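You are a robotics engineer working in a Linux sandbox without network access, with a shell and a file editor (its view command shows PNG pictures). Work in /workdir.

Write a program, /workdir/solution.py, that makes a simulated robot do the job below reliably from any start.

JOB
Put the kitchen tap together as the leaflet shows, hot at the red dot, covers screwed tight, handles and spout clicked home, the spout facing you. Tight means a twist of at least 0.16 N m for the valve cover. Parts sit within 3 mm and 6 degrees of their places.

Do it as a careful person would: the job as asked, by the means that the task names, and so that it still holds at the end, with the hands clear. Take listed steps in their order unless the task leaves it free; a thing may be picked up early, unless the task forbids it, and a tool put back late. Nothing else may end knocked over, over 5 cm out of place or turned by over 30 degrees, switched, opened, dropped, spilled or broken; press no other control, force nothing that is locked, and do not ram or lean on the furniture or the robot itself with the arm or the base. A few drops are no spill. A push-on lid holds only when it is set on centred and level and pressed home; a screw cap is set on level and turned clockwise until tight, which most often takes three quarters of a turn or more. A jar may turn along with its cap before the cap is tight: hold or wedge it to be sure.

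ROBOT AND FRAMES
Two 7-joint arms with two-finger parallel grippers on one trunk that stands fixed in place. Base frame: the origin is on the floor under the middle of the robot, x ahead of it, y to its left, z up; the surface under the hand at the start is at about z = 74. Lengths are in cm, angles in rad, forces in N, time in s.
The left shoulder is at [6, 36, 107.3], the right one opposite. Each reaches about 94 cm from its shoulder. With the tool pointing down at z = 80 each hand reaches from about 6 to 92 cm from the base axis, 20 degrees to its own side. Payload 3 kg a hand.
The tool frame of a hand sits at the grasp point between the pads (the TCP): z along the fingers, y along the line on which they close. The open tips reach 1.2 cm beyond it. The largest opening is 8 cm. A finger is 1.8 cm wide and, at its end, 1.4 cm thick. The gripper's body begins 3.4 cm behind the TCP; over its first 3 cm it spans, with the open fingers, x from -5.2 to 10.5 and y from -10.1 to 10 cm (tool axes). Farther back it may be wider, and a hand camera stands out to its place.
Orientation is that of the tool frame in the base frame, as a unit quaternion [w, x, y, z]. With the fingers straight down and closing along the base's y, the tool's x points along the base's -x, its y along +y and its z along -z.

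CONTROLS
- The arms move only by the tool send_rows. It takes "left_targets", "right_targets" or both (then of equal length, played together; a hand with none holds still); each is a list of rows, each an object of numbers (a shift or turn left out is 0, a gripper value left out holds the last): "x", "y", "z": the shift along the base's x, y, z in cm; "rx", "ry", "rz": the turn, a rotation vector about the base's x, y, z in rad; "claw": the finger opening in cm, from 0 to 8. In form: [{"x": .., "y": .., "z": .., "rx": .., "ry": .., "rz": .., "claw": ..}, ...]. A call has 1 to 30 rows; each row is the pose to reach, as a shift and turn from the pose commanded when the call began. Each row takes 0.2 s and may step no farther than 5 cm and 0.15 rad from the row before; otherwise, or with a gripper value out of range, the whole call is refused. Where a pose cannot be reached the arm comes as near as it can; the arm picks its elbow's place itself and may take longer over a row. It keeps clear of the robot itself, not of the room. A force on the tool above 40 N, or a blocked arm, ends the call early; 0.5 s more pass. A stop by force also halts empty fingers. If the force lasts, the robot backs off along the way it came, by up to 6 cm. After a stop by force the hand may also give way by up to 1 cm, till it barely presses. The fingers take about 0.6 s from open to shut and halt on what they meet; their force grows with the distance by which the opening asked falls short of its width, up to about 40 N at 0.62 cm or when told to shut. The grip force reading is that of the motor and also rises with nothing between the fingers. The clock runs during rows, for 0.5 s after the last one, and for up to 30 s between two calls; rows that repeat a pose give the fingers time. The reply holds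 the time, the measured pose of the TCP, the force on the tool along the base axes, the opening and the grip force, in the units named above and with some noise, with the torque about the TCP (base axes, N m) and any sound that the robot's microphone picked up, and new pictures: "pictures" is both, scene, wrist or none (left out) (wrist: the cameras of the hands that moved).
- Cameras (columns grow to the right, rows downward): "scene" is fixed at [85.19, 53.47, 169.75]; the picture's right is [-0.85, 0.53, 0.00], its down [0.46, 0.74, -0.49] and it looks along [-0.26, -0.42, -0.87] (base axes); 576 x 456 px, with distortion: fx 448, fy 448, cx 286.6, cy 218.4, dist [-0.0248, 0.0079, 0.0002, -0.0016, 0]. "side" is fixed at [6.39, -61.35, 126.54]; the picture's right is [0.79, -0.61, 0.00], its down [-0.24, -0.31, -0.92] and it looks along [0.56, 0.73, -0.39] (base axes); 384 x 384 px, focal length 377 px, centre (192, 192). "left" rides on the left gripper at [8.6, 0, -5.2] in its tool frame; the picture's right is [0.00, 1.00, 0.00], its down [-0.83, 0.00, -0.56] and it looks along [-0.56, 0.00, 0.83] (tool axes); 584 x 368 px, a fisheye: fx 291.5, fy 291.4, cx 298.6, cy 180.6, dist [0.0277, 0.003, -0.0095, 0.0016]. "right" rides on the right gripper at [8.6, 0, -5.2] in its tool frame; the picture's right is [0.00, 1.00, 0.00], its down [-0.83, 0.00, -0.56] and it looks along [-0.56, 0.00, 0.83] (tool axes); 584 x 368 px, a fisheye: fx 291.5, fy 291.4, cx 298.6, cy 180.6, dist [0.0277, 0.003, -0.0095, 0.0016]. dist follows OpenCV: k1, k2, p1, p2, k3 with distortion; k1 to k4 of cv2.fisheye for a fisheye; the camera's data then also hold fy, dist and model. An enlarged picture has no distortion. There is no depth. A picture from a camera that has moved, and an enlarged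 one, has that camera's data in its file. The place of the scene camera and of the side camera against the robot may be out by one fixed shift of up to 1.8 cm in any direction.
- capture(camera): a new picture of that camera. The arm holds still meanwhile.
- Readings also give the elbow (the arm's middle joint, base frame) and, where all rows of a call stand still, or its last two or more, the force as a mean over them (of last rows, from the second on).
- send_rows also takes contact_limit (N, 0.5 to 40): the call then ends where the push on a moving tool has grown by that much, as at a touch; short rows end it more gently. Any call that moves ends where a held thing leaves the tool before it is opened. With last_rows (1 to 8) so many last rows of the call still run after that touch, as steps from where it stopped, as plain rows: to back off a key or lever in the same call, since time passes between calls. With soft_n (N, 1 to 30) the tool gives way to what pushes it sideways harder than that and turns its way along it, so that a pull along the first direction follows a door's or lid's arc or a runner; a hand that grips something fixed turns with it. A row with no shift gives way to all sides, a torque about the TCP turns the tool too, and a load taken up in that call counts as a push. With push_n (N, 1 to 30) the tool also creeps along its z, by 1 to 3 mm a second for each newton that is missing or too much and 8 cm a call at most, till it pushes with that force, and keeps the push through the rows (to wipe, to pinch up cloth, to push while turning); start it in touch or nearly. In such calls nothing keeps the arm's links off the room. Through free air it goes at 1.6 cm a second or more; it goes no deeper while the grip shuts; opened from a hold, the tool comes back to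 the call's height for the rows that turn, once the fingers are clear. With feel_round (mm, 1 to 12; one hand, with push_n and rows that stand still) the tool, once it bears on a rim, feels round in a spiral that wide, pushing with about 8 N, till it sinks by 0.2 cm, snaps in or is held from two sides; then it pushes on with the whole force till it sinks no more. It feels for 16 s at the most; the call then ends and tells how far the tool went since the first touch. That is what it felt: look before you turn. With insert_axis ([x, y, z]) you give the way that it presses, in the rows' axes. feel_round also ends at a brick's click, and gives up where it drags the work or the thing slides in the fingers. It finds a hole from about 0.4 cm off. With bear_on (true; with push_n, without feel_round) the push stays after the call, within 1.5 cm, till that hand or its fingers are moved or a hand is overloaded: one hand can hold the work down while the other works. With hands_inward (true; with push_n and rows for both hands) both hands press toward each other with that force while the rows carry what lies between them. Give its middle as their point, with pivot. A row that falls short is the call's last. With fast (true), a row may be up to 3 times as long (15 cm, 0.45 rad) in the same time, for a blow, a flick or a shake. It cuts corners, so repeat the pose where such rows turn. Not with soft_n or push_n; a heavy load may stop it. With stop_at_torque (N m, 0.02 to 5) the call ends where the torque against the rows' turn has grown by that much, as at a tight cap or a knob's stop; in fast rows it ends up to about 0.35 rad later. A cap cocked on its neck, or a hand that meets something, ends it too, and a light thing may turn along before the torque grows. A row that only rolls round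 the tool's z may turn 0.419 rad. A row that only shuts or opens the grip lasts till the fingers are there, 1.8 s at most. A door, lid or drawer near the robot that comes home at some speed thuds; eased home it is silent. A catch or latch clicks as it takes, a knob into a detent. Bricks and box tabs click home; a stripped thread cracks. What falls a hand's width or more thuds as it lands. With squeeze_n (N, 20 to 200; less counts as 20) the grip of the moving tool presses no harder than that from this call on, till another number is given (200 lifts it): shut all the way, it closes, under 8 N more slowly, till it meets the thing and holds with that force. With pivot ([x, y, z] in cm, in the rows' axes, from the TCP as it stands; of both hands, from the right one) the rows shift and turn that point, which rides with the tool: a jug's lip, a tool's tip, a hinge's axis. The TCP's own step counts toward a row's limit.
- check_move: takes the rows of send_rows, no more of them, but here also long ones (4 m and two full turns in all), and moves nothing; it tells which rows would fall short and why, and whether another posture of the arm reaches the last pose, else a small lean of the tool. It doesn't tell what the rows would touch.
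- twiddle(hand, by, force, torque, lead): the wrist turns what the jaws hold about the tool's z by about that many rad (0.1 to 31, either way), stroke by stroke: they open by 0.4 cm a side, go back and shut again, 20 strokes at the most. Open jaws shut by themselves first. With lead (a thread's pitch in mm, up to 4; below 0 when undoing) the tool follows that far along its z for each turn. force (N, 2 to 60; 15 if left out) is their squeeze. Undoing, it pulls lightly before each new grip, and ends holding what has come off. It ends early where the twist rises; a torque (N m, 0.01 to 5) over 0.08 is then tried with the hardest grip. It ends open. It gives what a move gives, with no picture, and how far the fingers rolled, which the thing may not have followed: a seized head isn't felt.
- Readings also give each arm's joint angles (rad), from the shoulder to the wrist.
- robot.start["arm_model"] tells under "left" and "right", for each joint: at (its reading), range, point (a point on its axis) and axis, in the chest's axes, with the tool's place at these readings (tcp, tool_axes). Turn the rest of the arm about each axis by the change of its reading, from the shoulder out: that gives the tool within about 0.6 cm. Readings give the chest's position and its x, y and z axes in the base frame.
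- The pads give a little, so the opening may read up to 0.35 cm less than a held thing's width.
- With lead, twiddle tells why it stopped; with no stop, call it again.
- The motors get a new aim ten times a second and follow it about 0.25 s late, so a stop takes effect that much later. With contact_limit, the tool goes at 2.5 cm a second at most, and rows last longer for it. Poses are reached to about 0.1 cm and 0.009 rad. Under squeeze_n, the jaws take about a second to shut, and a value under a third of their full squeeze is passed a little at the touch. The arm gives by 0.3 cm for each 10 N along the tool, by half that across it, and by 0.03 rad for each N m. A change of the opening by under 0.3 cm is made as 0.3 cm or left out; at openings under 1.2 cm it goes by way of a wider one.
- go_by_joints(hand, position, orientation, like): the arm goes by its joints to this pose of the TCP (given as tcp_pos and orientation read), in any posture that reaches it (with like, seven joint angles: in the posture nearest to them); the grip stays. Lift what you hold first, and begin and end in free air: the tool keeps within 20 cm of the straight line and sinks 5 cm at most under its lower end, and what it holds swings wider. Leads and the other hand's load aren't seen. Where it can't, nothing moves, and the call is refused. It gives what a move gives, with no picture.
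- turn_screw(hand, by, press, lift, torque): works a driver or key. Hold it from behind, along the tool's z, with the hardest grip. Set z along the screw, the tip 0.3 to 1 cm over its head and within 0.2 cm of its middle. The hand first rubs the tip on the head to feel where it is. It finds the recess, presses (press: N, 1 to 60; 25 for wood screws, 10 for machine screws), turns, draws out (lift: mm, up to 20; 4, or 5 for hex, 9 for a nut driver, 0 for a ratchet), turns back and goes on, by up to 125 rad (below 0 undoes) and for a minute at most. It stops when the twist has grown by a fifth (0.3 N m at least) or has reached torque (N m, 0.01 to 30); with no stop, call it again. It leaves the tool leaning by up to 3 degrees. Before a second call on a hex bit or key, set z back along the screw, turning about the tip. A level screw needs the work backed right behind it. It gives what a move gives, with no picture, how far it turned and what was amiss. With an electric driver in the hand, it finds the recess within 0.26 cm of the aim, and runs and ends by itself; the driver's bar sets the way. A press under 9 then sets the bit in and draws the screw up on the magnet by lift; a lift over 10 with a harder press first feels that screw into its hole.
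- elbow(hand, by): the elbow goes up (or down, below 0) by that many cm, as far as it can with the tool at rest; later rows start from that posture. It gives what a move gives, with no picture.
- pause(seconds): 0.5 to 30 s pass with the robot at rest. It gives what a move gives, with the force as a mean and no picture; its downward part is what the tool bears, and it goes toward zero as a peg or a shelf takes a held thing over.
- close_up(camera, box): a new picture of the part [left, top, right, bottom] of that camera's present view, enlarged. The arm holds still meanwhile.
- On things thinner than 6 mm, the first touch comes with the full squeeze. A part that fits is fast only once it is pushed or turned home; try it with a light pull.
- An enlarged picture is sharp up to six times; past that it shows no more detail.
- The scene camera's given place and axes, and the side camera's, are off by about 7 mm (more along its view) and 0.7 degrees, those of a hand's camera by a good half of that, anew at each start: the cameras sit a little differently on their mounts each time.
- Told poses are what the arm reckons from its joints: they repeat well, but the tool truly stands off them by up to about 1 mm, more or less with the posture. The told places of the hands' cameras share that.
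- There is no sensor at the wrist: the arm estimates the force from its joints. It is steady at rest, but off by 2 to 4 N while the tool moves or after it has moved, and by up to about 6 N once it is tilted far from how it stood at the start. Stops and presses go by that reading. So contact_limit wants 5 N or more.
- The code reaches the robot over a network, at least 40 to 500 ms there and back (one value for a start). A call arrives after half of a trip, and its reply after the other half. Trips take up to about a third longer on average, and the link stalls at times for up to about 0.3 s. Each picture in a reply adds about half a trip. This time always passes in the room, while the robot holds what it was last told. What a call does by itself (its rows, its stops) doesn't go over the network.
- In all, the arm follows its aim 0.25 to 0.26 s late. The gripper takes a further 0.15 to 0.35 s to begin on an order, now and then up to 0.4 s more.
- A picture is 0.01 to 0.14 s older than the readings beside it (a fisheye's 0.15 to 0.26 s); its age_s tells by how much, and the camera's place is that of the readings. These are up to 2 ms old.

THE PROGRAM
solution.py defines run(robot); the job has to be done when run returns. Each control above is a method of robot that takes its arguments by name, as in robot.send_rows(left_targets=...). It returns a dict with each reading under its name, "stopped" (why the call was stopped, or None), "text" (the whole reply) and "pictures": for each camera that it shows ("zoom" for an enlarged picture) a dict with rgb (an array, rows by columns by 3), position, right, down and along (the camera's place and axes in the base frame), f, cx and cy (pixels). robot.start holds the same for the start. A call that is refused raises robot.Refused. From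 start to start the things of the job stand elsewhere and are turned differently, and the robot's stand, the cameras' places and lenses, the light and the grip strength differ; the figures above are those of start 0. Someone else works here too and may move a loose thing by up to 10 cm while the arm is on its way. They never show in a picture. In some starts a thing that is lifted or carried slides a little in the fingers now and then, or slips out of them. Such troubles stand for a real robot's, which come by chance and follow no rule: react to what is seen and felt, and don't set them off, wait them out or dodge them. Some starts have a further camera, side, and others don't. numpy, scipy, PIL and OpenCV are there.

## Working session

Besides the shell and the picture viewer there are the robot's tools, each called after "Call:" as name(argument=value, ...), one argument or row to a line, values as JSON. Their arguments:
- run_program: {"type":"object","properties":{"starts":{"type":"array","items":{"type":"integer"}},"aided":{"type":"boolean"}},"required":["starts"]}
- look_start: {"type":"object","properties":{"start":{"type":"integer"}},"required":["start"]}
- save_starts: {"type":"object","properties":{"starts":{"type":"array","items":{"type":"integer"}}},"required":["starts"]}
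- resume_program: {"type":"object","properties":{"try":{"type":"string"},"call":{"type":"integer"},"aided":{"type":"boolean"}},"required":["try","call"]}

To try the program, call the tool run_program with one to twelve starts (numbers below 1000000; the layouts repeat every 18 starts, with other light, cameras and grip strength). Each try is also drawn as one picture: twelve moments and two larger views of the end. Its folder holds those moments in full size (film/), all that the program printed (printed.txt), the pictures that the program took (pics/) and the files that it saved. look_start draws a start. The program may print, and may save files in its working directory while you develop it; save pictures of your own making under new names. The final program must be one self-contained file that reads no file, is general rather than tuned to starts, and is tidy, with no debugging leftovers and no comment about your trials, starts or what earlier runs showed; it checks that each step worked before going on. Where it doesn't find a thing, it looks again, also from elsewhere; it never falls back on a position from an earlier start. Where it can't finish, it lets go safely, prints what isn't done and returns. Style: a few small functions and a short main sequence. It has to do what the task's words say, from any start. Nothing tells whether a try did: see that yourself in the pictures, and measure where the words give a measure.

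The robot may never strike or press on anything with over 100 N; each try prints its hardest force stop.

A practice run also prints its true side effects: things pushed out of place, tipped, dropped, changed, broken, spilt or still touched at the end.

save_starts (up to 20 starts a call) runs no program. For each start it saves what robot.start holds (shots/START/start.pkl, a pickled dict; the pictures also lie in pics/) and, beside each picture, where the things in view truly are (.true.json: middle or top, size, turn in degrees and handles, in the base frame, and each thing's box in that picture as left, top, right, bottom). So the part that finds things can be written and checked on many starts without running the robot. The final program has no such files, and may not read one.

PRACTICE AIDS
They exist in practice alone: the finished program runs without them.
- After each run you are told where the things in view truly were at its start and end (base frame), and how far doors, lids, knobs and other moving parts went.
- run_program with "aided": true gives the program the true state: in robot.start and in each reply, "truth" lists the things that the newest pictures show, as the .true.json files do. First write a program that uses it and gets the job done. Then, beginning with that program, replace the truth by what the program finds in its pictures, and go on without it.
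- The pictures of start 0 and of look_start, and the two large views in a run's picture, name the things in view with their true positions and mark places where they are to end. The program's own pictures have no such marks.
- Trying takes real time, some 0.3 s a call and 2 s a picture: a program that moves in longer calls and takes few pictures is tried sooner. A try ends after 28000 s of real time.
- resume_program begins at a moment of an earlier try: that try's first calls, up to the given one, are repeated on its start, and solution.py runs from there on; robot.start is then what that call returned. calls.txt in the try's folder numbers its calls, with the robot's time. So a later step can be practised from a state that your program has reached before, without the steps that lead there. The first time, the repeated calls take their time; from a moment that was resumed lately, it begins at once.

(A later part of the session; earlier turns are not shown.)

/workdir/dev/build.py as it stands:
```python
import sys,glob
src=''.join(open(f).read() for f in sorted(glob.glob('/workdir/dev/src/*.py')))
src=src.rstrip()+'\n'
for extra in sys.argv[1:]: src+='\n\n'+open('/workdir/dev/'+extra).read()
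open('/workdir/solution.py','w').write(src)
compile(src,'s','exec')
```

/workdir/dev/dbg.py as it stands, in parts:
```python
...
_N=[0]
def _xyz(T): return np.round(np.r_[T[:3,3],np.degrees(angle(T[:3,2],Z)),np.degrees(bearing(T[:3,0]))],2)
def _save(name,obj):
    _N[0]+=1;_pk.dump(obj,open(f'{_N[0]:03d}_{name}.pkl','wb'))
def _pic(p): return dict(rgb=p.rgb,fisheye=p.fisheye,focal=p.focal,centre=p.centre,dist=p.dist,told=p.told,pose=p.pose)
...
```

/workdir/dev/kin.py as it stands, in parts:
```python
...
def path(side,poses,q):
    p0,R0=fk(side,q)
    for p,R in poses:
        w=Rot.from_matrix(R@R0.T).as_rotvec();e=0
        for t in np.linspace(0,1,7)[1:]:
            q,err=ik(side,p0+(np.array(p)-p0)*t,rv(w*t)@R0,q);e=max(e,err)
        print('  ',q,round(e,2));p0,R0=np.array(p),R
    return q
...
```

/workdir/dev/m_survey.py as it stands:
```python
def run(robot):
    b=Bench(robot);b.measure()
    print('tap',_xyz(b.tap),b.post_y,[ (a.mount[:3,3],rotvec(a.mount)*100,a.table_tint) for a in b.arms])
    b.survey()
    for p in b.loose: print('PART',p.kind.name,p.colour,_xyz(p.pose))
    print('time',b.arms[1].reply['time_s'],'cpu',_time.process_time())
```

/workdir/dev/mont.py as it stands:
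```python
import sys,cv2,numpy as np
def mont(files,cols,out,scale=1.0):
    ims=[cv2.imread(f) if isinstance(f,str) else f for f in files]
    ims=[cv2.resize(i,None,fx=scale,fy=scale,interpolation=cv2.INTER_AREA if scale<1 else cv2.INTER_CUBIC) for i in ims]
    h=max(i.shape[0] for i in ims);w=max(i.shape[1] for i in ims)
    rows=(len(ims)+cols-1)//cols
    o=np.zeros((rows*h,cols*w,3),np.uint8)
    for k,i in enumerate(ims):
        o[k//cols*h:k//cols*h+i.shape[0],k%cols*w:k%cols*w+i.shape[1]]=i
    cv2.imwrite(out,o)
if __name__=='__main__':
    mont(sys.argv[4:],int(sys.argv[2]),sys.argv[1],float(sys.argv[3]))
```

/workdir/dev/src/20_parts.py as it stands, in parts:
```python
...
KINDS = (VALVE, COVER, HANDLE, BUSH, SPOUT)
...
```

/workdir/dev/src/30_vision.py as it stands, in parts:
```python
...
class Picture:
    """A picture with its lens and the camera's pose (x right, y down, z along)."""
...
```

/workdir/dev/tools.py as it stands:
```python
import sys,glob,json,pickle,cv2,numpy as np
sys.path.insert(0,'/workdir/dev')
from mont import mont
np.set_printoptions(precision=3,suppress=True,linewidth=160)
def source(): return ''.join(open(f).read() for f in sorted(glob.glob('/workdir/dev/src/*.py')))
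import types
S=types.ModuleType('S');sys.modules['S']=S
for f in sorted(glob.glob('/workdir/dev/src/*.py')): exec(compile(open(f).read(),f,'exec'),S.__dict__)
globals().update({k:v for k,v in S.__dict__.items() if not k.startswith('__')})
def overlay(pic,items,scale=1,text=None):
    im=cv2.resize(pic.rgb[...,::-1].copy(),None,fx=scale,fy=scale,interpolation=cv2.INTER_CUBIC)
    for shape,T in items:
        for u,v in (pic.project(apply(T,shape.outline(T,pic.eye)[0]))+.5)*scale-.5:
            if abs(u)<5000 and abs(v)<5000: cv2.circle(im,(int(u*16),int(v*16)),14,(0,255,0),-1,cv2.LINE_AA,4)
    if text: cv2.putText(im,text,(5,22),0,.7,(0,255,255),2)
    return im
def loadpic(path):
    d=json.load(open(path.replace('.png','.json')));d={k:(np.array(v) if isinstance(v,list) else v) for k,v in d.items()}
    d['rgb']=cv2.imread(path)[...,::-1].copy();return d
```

Call:
run_program(
  starts=[0,7],
)

```text
start 0: the program ran to its end; ended at 98 s after 65 calls; force stops 0; side effects: none; picture: runs/010_start0/film.png
truly, at the start (base frame, cm): hot tap valve middle [79.9, 9.4, 77.0], turned 50.0 degrees; cold tap valve middle [52.1, 29.0, 77.0], turned -117.0 degrees; spout bush middle [57.3, 22.6, 75.4], turned -11.0 degrees; valve cover middle [71.6, 47.5, 75.3], turned -61.0 degrees; hot tap handle middle [45.9, 3.0, 75.6], turned 135.0 degrees; valve cover middle [54.7, 43.4, 75.3], turned -149.0 degrees; cold tap handle middle [50.8, -12.5, 75.6], turned -40.0 degrees; tap spout middle [69.8, -16.6, 75.2], turned -122.0 degrees
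truly, at the end (base frame, cm): hot tap valve middle [79.9, 9.4, 77.0], turned 50.0 degrees; cold tap valve middle [52.1, 29.0, 77.0], turned -117.0 degrees; spout bush middle [57.3, 22.6, 75.4], turned -11.0 degrees; valve cover middle [71.6, 47.5, 75.3], turned -61.0 degrees; hot tap handle middle [45.9, 3.0, 75.6], turned 135.0 degrees; valve cover middle [54.7, 43.4, 75.3], turned -149.0 degrees; cold tap handle middle [50.8, -12.5, 75.6], turned -40.0 degrees; tap spout middle [69.8, -16.6, 75.2], turned -122.0 degrees
   outline (6, 13.5) 0.87 [64.4 13.4 74.   0.   0. ]
   outline (7.7, 3) 0.88 [67.   35.   74.    0.   -0.57]
   outline (14.9, 21) 0.61 [84.4 16.2 74.   0.   0. ]
   calib misses median/max cm 0.016 [0.04 0.03 0.08 0.03 0.07 0.03 0.06 0.04 0.06 0.08 0.05 0.05 0.83 0.09 0.09 0.53 0.05 0.03 0.08 0.13]
   outline (7.7, 3) 0.89 [67.4  34.99 74.    0.   -0.  ]
   outline (14.9, 21) 0.62 [84.59 15.99 74.    0.    0.  ]
tap [64.52 14.01 74.    0.   -0.22] {'hot': np.float64(7.5), 'cold': np.float64(-7.5), '': 0.0} [(array([-0.06,  0.24, -0.07]), array([-0.15, -0.12,  1.05]), np.float32(0.19527456)), (array([-0.35,  0.38, -0.78]), array([0.35, 0.65, 0.58]), np.float32(0.25851646))]
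   recognise 1 True 0.94 ('cover', '', array([54.84, 43.41, 74.  ,  0.  ,  4.28])) cpu 0.7
   recognise 2 True 0.95 ('valve', 'cold', array([52.13, 29.  , 74.  ,  0.  , 33.2 ])) cpu 0.5
   recognise 3 True 0.56 ('handle', 'hot', array([45.87,  3.06, 74.  ,  0.  , 44.65])) cpu 0.7
   recognise 4 True 0.88 ('bush', '', array([57.39, 22.59, 74.  ,  0.  , -0.  ])) cpu 0.5
   recognise 5 True 0.6 ('handle', 'cold', array([ 50.71, -12.43,  74.  ,   0.  ,  50.04])) cpu 0.5
   recognise 6 True 0.92 ('cover', '', array([71.81, 47.49, 74.  ,  0.  ,  0.  ])) cpu 0.5
   recognise 7 True 0.13 ('cover', '', array([63.01, -9.05, 74.  ,  0.  , -3.16])) cpu 0.5
   recognise 8 False 0.28 ('valve', '', array([63.38, -8.05, 74.93, 85.94, -1.65])) cpu 0.7
   recognise 9 True 0 None cpu 0.0
   recognise 10 False 0.67 ('spout', '', array([  63.09,   -6.55,   75.25,   90.  , -176.4 ])) cpu 0.5
   recognise 11 True 0.98 ('valve', 'hot', array([79.91,  9.37, 74.  ,  0.  , 19.75])) cpu 0.5
PART cover  [54.84 43.41 74.    0.    4.28]
PART valve cold [52.13 29.   74.    0.   33.2 ]
PART handle hot [45.87  3.06 74.    0.   44.65]
PART bush  [57.39 22.59 74.    0.   -0.  ]
PART handle cold [ 50.71 -12.43  74.     0.    50.04]
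PART cover  [71.81 47.49 74.    0.    0.  ]
PART spout  [  63.09   -6.55   75.25   90.   -176.4 ]
PART valve hot [79.91  9.37 74.    0.   19.75]
time 97.8 cpu 13.375279017

start 7: the program ran to its end; ended at 106 s after 68 calls; force stops 0; side effects: none; picture: runs/010_start7/film.png
truly, at the start (base frame, cm): hot tap valve middle [59.7, 15.2, 77.0], turned -42.0 degrees; cold tap valve middle [80.7, 10.1, 77.0], turned 34.0 degrees; spout bush middle [71.4, 49.3, 75.4], turned -3.0 degrees; valve cover middle [92.6, 31.3, 75.3], turned 84.0 degrees; hot tap handle middle [46.9, 0.2, 75.6], turned 57.0 degrees; valve cover middle [81.9, 38.1, 75.3], turned -119.0 degrees; cold tap handle middle [55.5, -19.7, 75.6], turned -18.0 degrees; tap spout middle [76.5, -23.1, 75.2], turned -130.0 degrees
truly, at the end (base frame, cm): hot tap valve middle [59.7, 15.2, 77.0], turned -42.0 degrees; cold tap valve middle [80.7, 10.1, 77.0], turned 34.0 degrees; spout bush middle [71.4, 49.3, 75.4], turned -3.0 degrees; valve cover middle [92.6, 31.3, 75.3], turned 84.0 degrees; hot tap handle middle [46.9, 0.2, 75.6], turned 57.0 degrees; valve cover middle [81.9, 38.1, 75.3], turned -119.0 degrees; cold tap handle middle [55.5, -19.7, 75.6], turned -18.0 degrees; tap spout middle [76.5, -23.1, 75.2], turned -130.0 degrees; tap leaflet middle [98.1, 5.2, 87.3], turned -94.0 degrees
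    0.    0.  ]
   outline (7.7, 3) 0.87 [72.81 30.21 74.    0.   -0.57]
   outline (14.9, 21) 0.45 [88.22  5.79 74.    0.   -2.29]
   calib misses median/max cm 0.018 [0.04 0.05 0.09 0.26 0.74 0.68 0.48 0.03 0.3  0.09 0.05 0.04 0.04 0.04 0.05 0.04 0.05 0.05 0.09 0.07]
   outline (7.7, 3) 0.85 [72.61 30.21 74.    0.    1.15]
   outline (14.9, 21) 0.44 [88.22  6.19 74.    0.   -4.01]
tap [69.51  8.98 74.    0.   -0.15] {'hot': np.float64(7.5), 'cold': np.float64(-7.5), '': 0.0} [(array([ 0.15,  0.23, -0.98]), array([ 0.51, -1.15, -0.15]), np.float32(0.18840568)), (array([0.04, 0.07, 0.26]), array([1.03, 0.12, 0.28]), np.float32(0.19575612))]
   recognise 1 True 0.5 ('handle', 'hot', array([46.78,  0.27, 74.  ,  0.  , 56.58])) cpu 0.5
   recognise 2 True 0.84 ('valve', 'hot', array([59.61, 15.23, 74.  ,  0.  , 48.86])) cpu 0.4
   recognise 3 True 1.16 ('bush', '', array([71.47, 49.27, 74.  ,  0.  , -0.01])) cpu 0.6
   recognise 4 True 0.6 ('handle', 'cold', array([ 55.41, -19.54,  74.  ,   0.  ,  71.65])) cpu 0.5
   recognise 5 True 0.91 ('cover', '', array([82.01, 38.05, 74.  ,  0.  , -0.82])) cpu 0.5
   recognise 6 True 0 None cpu 0.0
   recognise 7 False 0.03 ('spout', '', array([ 70.12, -26.93,  75.25,  90.  , -12.71])) cpu 0.7
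   recognise 8 True 0.9 ('valve', 'cold', array([80.71, 10.03, 74.  ,  0.  ,  2.65])) cpu 0.5
   recognise 9 True 0 None cpu 0.0
   recognise 10 False 0.11 ('spout', '', array([ 86.98,   7.22,  75.2 ,  90.  , 176.3 ])) cpu 0.8
   recognise 11 True 0.88 ('cover', '', array([92.62, 31.17, 74.  ,  0.  , -6.4 ])) cpu 0.5
   recognise 12 True 0.05 ('handle', 'cold', array([ 72.53, -29.28,  74.  ,   0.  ,  59.63])) cpu 0.5
   recognise 13 False 0.1 ('valve', '', array([ 69.72, -27.4 ,  75.69, 103.13,  42.  ])) cpu 0.6
   recognise 14 True 0 None cpu 0.0
   recognise 15 False 0.38 ('spout', '', array([ 71.12, -12.81,  75.25,  90.  , 178.33])) cpu 0.7
   recognise 16 True 0.09 ('bush', '', array([ 88.65, -12.49,  74.  ,   0.  ,  -0.39])) cpu 0.5
   recognise 17 False 0.15 ('valve', '', array([ 87.38, -15.05,  75.69, 103.13, 167.14])) cpu 0.7
PART handle hot [46.78  0.27 74.    0.   56.58]
PART valve hot [59.61 15.23 74.    0.   48.86]
PART bush  [71.47 49.27 74.    0.   -0.01]
PART handle cold [ 55.41 -19.54  74.     0.    71.65]
PART cover  [82.01 38.05 74.    0.   -0.82]
PART valve cold [80.71 10.03 74.    0.    2.65]
PART cover  [92.62 31.17 74.    0.   -6.4 ]
PART spout  [ 71.12 -12.81  75.25  90.   178.33]
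time 104.3 cpu 16.16386677
```

```bash
cd /workdir/dev; cat >> tools.py <<'E'
def mkpic(d):
    p=Picture.__new__(Picture);p.__dict__.update(d);p.smooth=cv2.GaussianBlur(p.rgb.astype(np.float32),(0,0),1.0);p.fields={};return p
def load(f):
    d=pickle.load(open(f,'rb'))
    if 'pic' in d: d['pic']=mkpic(d['pic'])
    if 'pics' in d: d['pics']=[mkpic(p) for p in d['pics']]
    return d
SH={k.name:k.shape for k in KINDS};SH.update({k:v for k,v in S.__dict__.items() if isinstance(v,Shape)})
KD={k.name:k for k in KINDS}
def sq(im,n=584):
    s=n/max(im.shape[:2]);im=cv2.resize(im,None,fx=s,fy=s);o=np.zeros((n,n,3),np.uint8);o[:im.shape[0],:im.shape[1]]=im[:n,:n];return o
E
cat > v.py <<'E'
from tools import *
import os
run=glob.glob(f'/workdir/runs/{sys.argv[1]}')[0];cols=int(sys.argv[2]);scale=float(sys.argv[3]);ims=[]
for n in sys.argv[4:]:
    for f in sorted(glob.glob(f'{run}/{int(n):03d}_*.pkl' if n.isdigit() else f'{run}/*_{n}.pkl')):
        d=load(f)
        for p in d.get('pics') or [d['pic']]:
            ims.append(sq(overlay(p,[(SH[d['kind']],d['pose'])] if d.get('kind') else [],text=f"{os.path.basename(f)[:-4]} {d.get('kind')} {d.get('score',0):.2f}")))
mont(ims,cols,'/workdir/dev/a.png',scale)
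E
python3 v.py 010_start7 3 .9 7 15 4 1; cp a.png b.png; python3 v.py 010_start0 3 .9 10 3 5; python3 mont.py a.png 1 1 b.png a.png
```

```text
(no output)
```

View /workdir/dev/a.png

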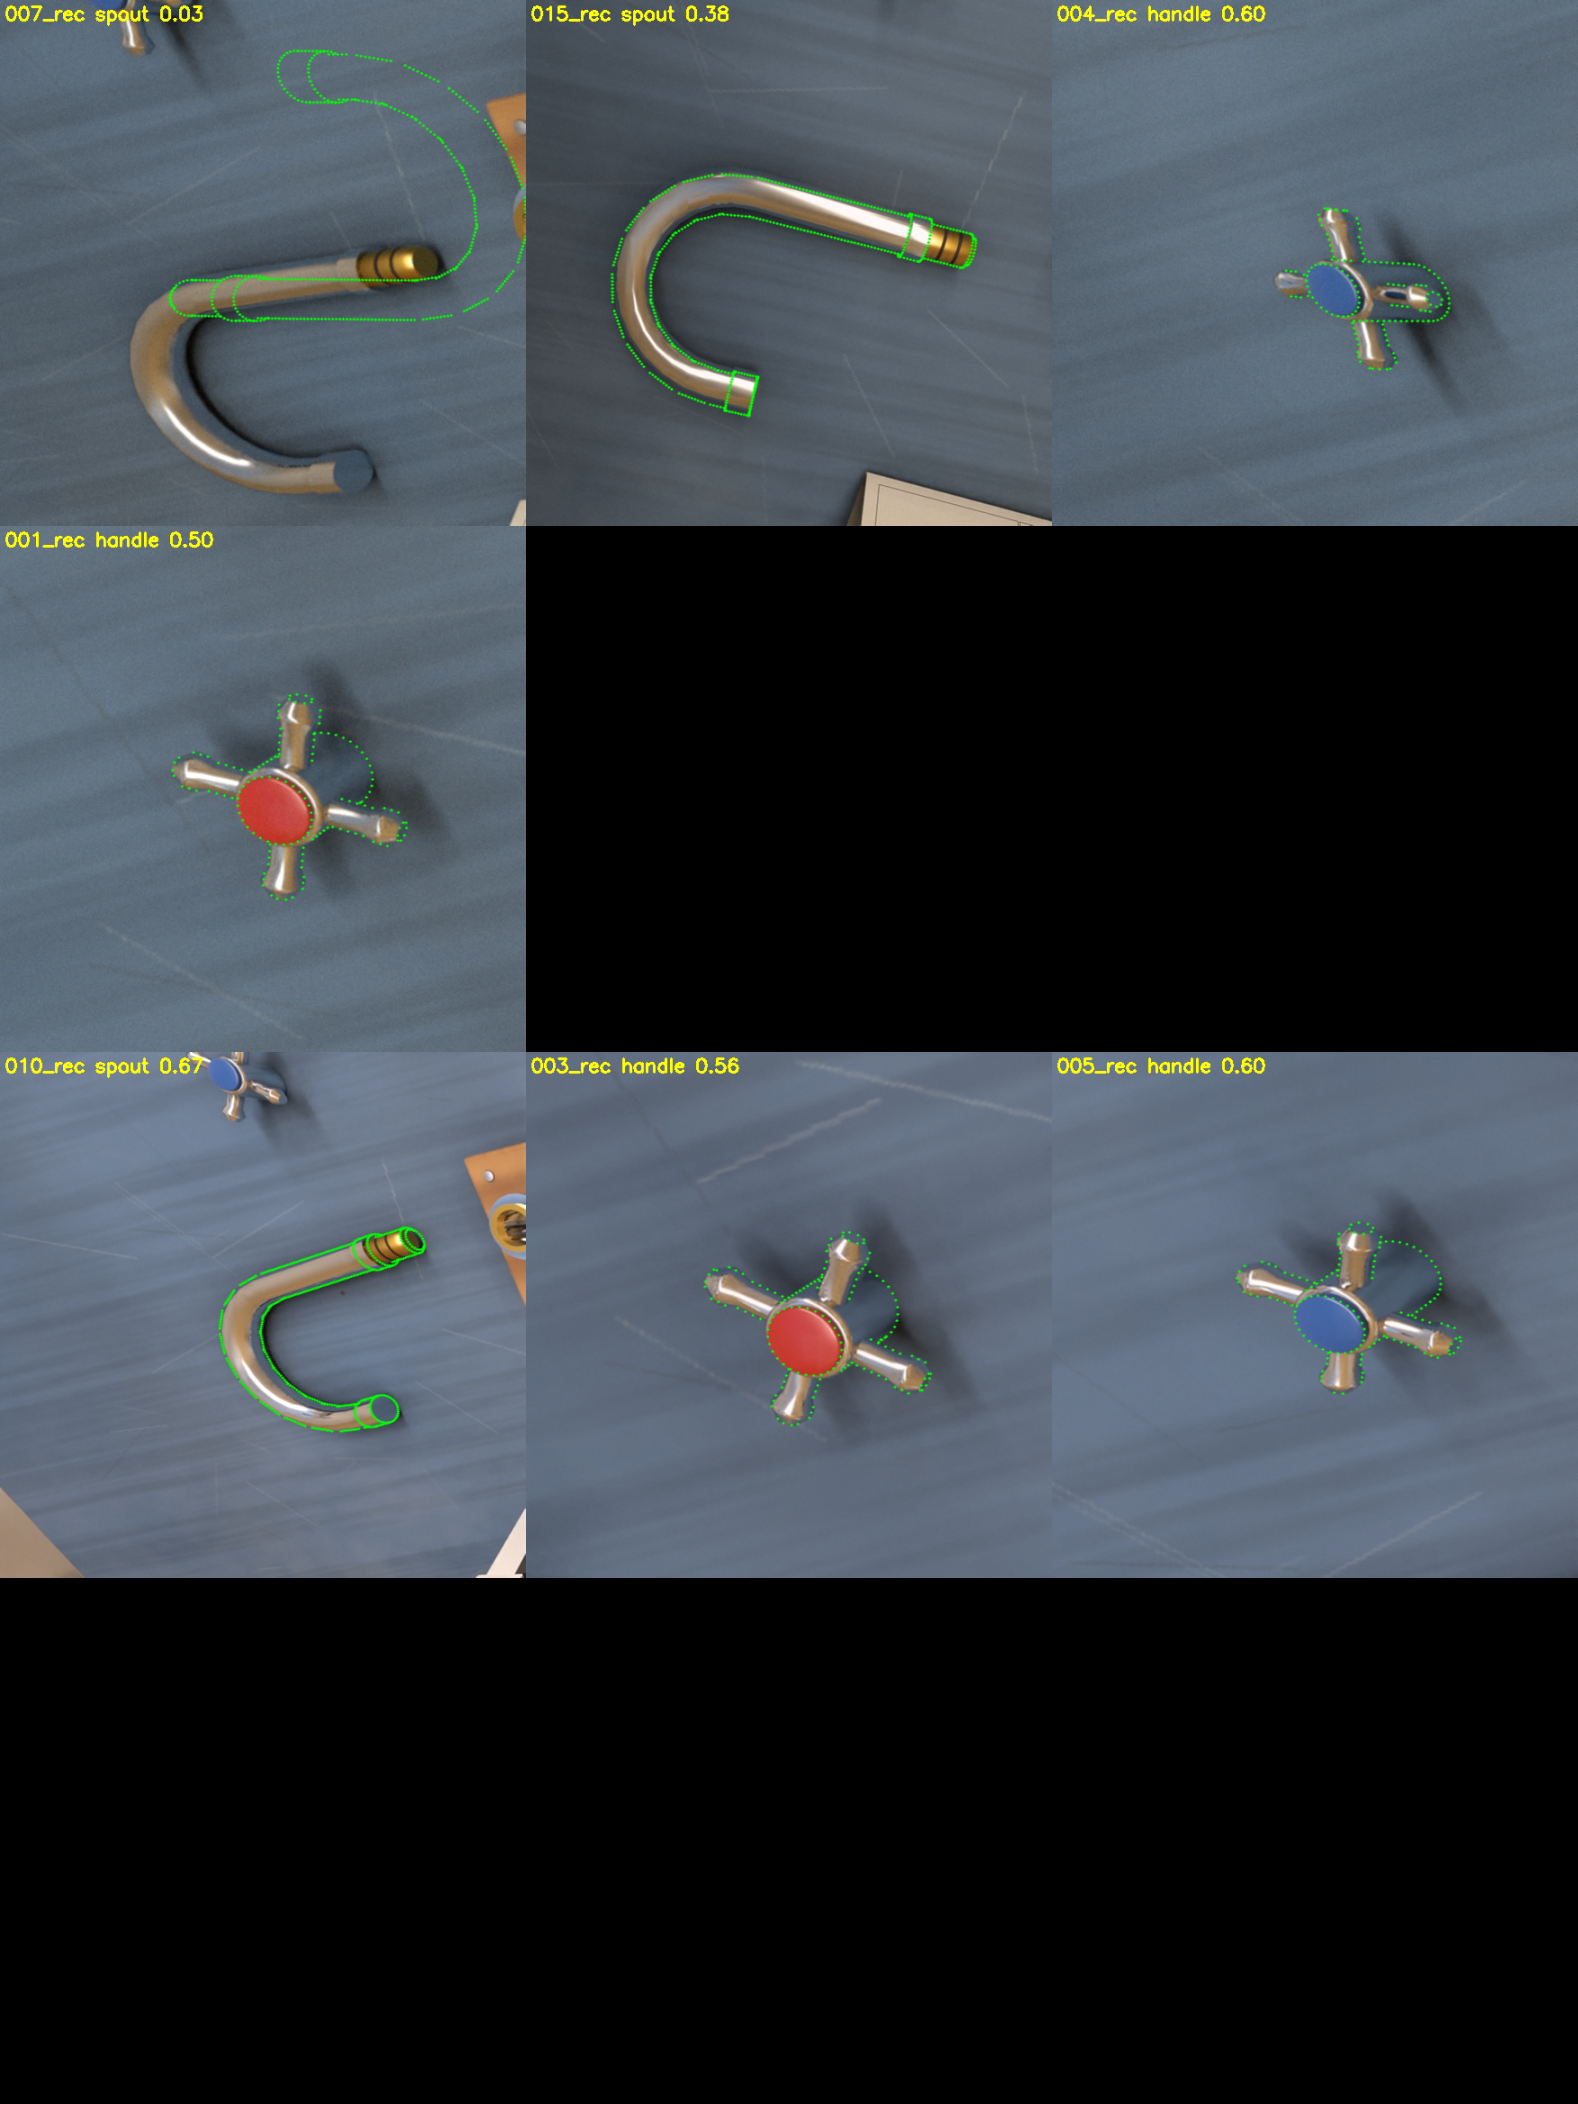

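```bash
cd /workdir/dev; cat >> dbg.py <<'E'
_refine=refine
def _name(shape):
    for k in KINDS:
        if k.shape is shape: return k.name
    return [k for k,v in globals().items() if v is shape][0]
import sys as _sys
def refine(pictures,shape,T,spread,*a,**k):
    s,U=_refine(pictures,shape,T,spread,*a,**k)
    who=_sys._getframe(1).f_code.co_name
    if who!='recognise':
        _save('fit',dict(pics=[_pic(p) for p in pictures],kind=_name(shape),pose=U,guess=T,score=s,spread=spread,who=who))
        if who!='sight_tap': print('   fit',_N[0],who,_name(shape),round(s,2),_xyz(U))
    return s,U
E
python3 build.py dbg.py m_survey.py
```

```text
(no output)
```

Call:
run_program(
  starts=[7],
)

```text
start 7: the program ran to its end; ended at 106 s after 68 calls; force stops 0; side effects: none; picture: runs/011_start7/film.png
truly, at the start (base frame, cm): hot tap valve middle [59.7, 15.2, 77.0], turned -42.0 degrees; cold tap valve middle [80.7, 10.1, 77.0], turned 34.0 degrees; spout bush middle [71.4, 49.3, 75.4], turned -3.0 degrees; valve cover middle [92.6, 31.3, 75.3], turned 84.0 degrees; hot tap handle middle [46.9, 0.2, 75.6], turned 57.0 degrees; valve cover middle [81.9, 38.1, 75.3], turned -119.0 degrees; cold tap handle middle [55.5, -19.7, 75.6], turned -18.0 degrees; tap spout middle [76.5, -23.1, 75.2], turned -130.0 degrees
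truly, at the end (base frame, cm): hot tap valve middle [59.7, 15.2, 77.0], turned -42.0 degrees; cold tap valve middle [80.7, 10.1, 77.0], turned 34.0 degrees; spout bush middle [71.4, 49.3, 75.4], turned -3.0 degrees; valve cover middle [92.6, 31.3, 75.3], turned 84.0 degrees; hot tap handle middle [46.9, 0.2, 75.6], turned 57.0 degrees; valve cover middle [81.9, 38.1, 75.3], turned -119.0 degrees; cold tap handle middle [55.5, -19.7, 75.6], turned -18.0 degrees; tap spout middle [76.5, -23.1, 75.2], turned -130.0 degrees; tap leaflet middle [98.1, 5.2, 87.3], turned -94.0 degrees
(7.7, 3) 0.83 [72.8  30.02 74.    0.   -4.01]
   outline (14.9, 21) 0.45 [88.21  5.79 74.    0.   -2.86]
   calib misses median/max cm 0.018 [0.07 0.05 0.1  0.28 0.72 0.56 0.34 0.07 0.33 0.07 0.04 0.04 0.03 0.05 0.06 0.03 0.06 0.05 0.11 0.06]
   outline (7.7, 3) 0.87 [72.6  30.03 74.    0.   -0.57]
   outline (14.9, 21) 0.44 [88.25  5.59 74.    0.   -4.01]
tap [69.51  8.97 74.    0.    0.02] {'hot': np.float64(7.5), 'cold': np.float64(-7.5), '': 0.0} [(array([ 0.2 ,  0.24, -0.92]), array([ 0.46, -1.3 , -0.61]), np.float32(0.18844754)), (array([0.01, 0.06, 0.27]), array([ 0.95,  0.21, -0.01]), np.float32(0.19559622))]
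   recognise 23 True 0.51 ('handle', 'hot', array([46.9 ,  0.18, 74.  ,  0.  , 56.73])) cpu 0.6
   recognise 24 True 0.86 ('valve', 'hot', array([ 59.67,  15.22,  74.  ,   0.  , -10.32])) cpu 0.5
   recognise 25 True 1.16 ('bush', '', array([71.28, 49.21, 74.  ,  0.  , -4.29])) cpu 0.5
   recognise 26 True 0.57 ('handle', 'cold', array([ 55.6 , -19.71,  74.  ,   0.  ,  72.05])) cpu 0.6
   recognise 27 True 0.92 ('cover', '', array([81.96, 38.02, 74.  ,  0.  , -7.33])) cpu 0.5
   recognise 28 True 0 None cpu 0.0
   recognise 29 False 0.02 ('spout', '', array([ 70.34, -27.04,  75.25,  90.  , -12.69])) cpu 0.6
   recognise 30 True 0.89 ('valve', 'cold', array([80.79, 10.04, 74.  ,  0.  ,  2.79])) cpu 0.4
   recognise 31 True 0 None cpu 0.0
   recognise 32 False 0.11 ('spout', '', array([ 87.05,   7.28,  75.2 ,  90.  , 176.51])) cpu 0.8
   recognise 33 True 0.84 ('cover', '', array([92.58, 31.21, 74.  ,  0.  ,  6.45])) cpu 0.6
   recognise 34 True 0.05 ('handle', 'cold', array([ 72.6 , -29.2 ,  74.  ,   0.  ,  59.74])) cpu 0.6
   recognise 35 False 0.11 ('valve', '', array([ 69.74, -27.38,  75.69, 103.13,  43.2 ])) cpu 1.0
   recognise 36 True 0 None cpu 0.0
   recognise 37 False 0.41 ('spout', '', array([ 71.13, -12.82,  75.25,  90.  , 178.72])) cpu 0.9
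   recognise 38 True 0.09 ('bush', '', array([ 88.72, -12.48,  74.  ,   0.  ,  -0.01])) cpu 0.4
   recognise 39 False 0.15 ('valve', '', array([ 87.4 , -14.92,  75.69, 103.13, 167.48])) cpu 0.6
PART handle hot [46.9   0.18 74.    0.   56.73]
PART valve hot [ 59.67  15.22  74.     0.   -10.32]
PART bush  [71.28 49.21 74.    0.   -4.29]
PART handle cold [ 55.6  -19.71  74.     0.    72.05]
PART cover  [81.96 38.02 74.    0.   -7.33]
PART valve cold [80.79 10.04 74.    0.    2.79]
PART cover  [92.58 31.21 74.    0.    6.45]
PART spout  [ 71.13 -12.82  75.25  90.   178.72]
time 104.7 cpu 16.537320427
```

```bash
cd /workdir/dev; python3 v.py 011_start7 4 .7 1 2 3 4 5 6 7 8 9 10 11 12
```

```text
(no output)
```

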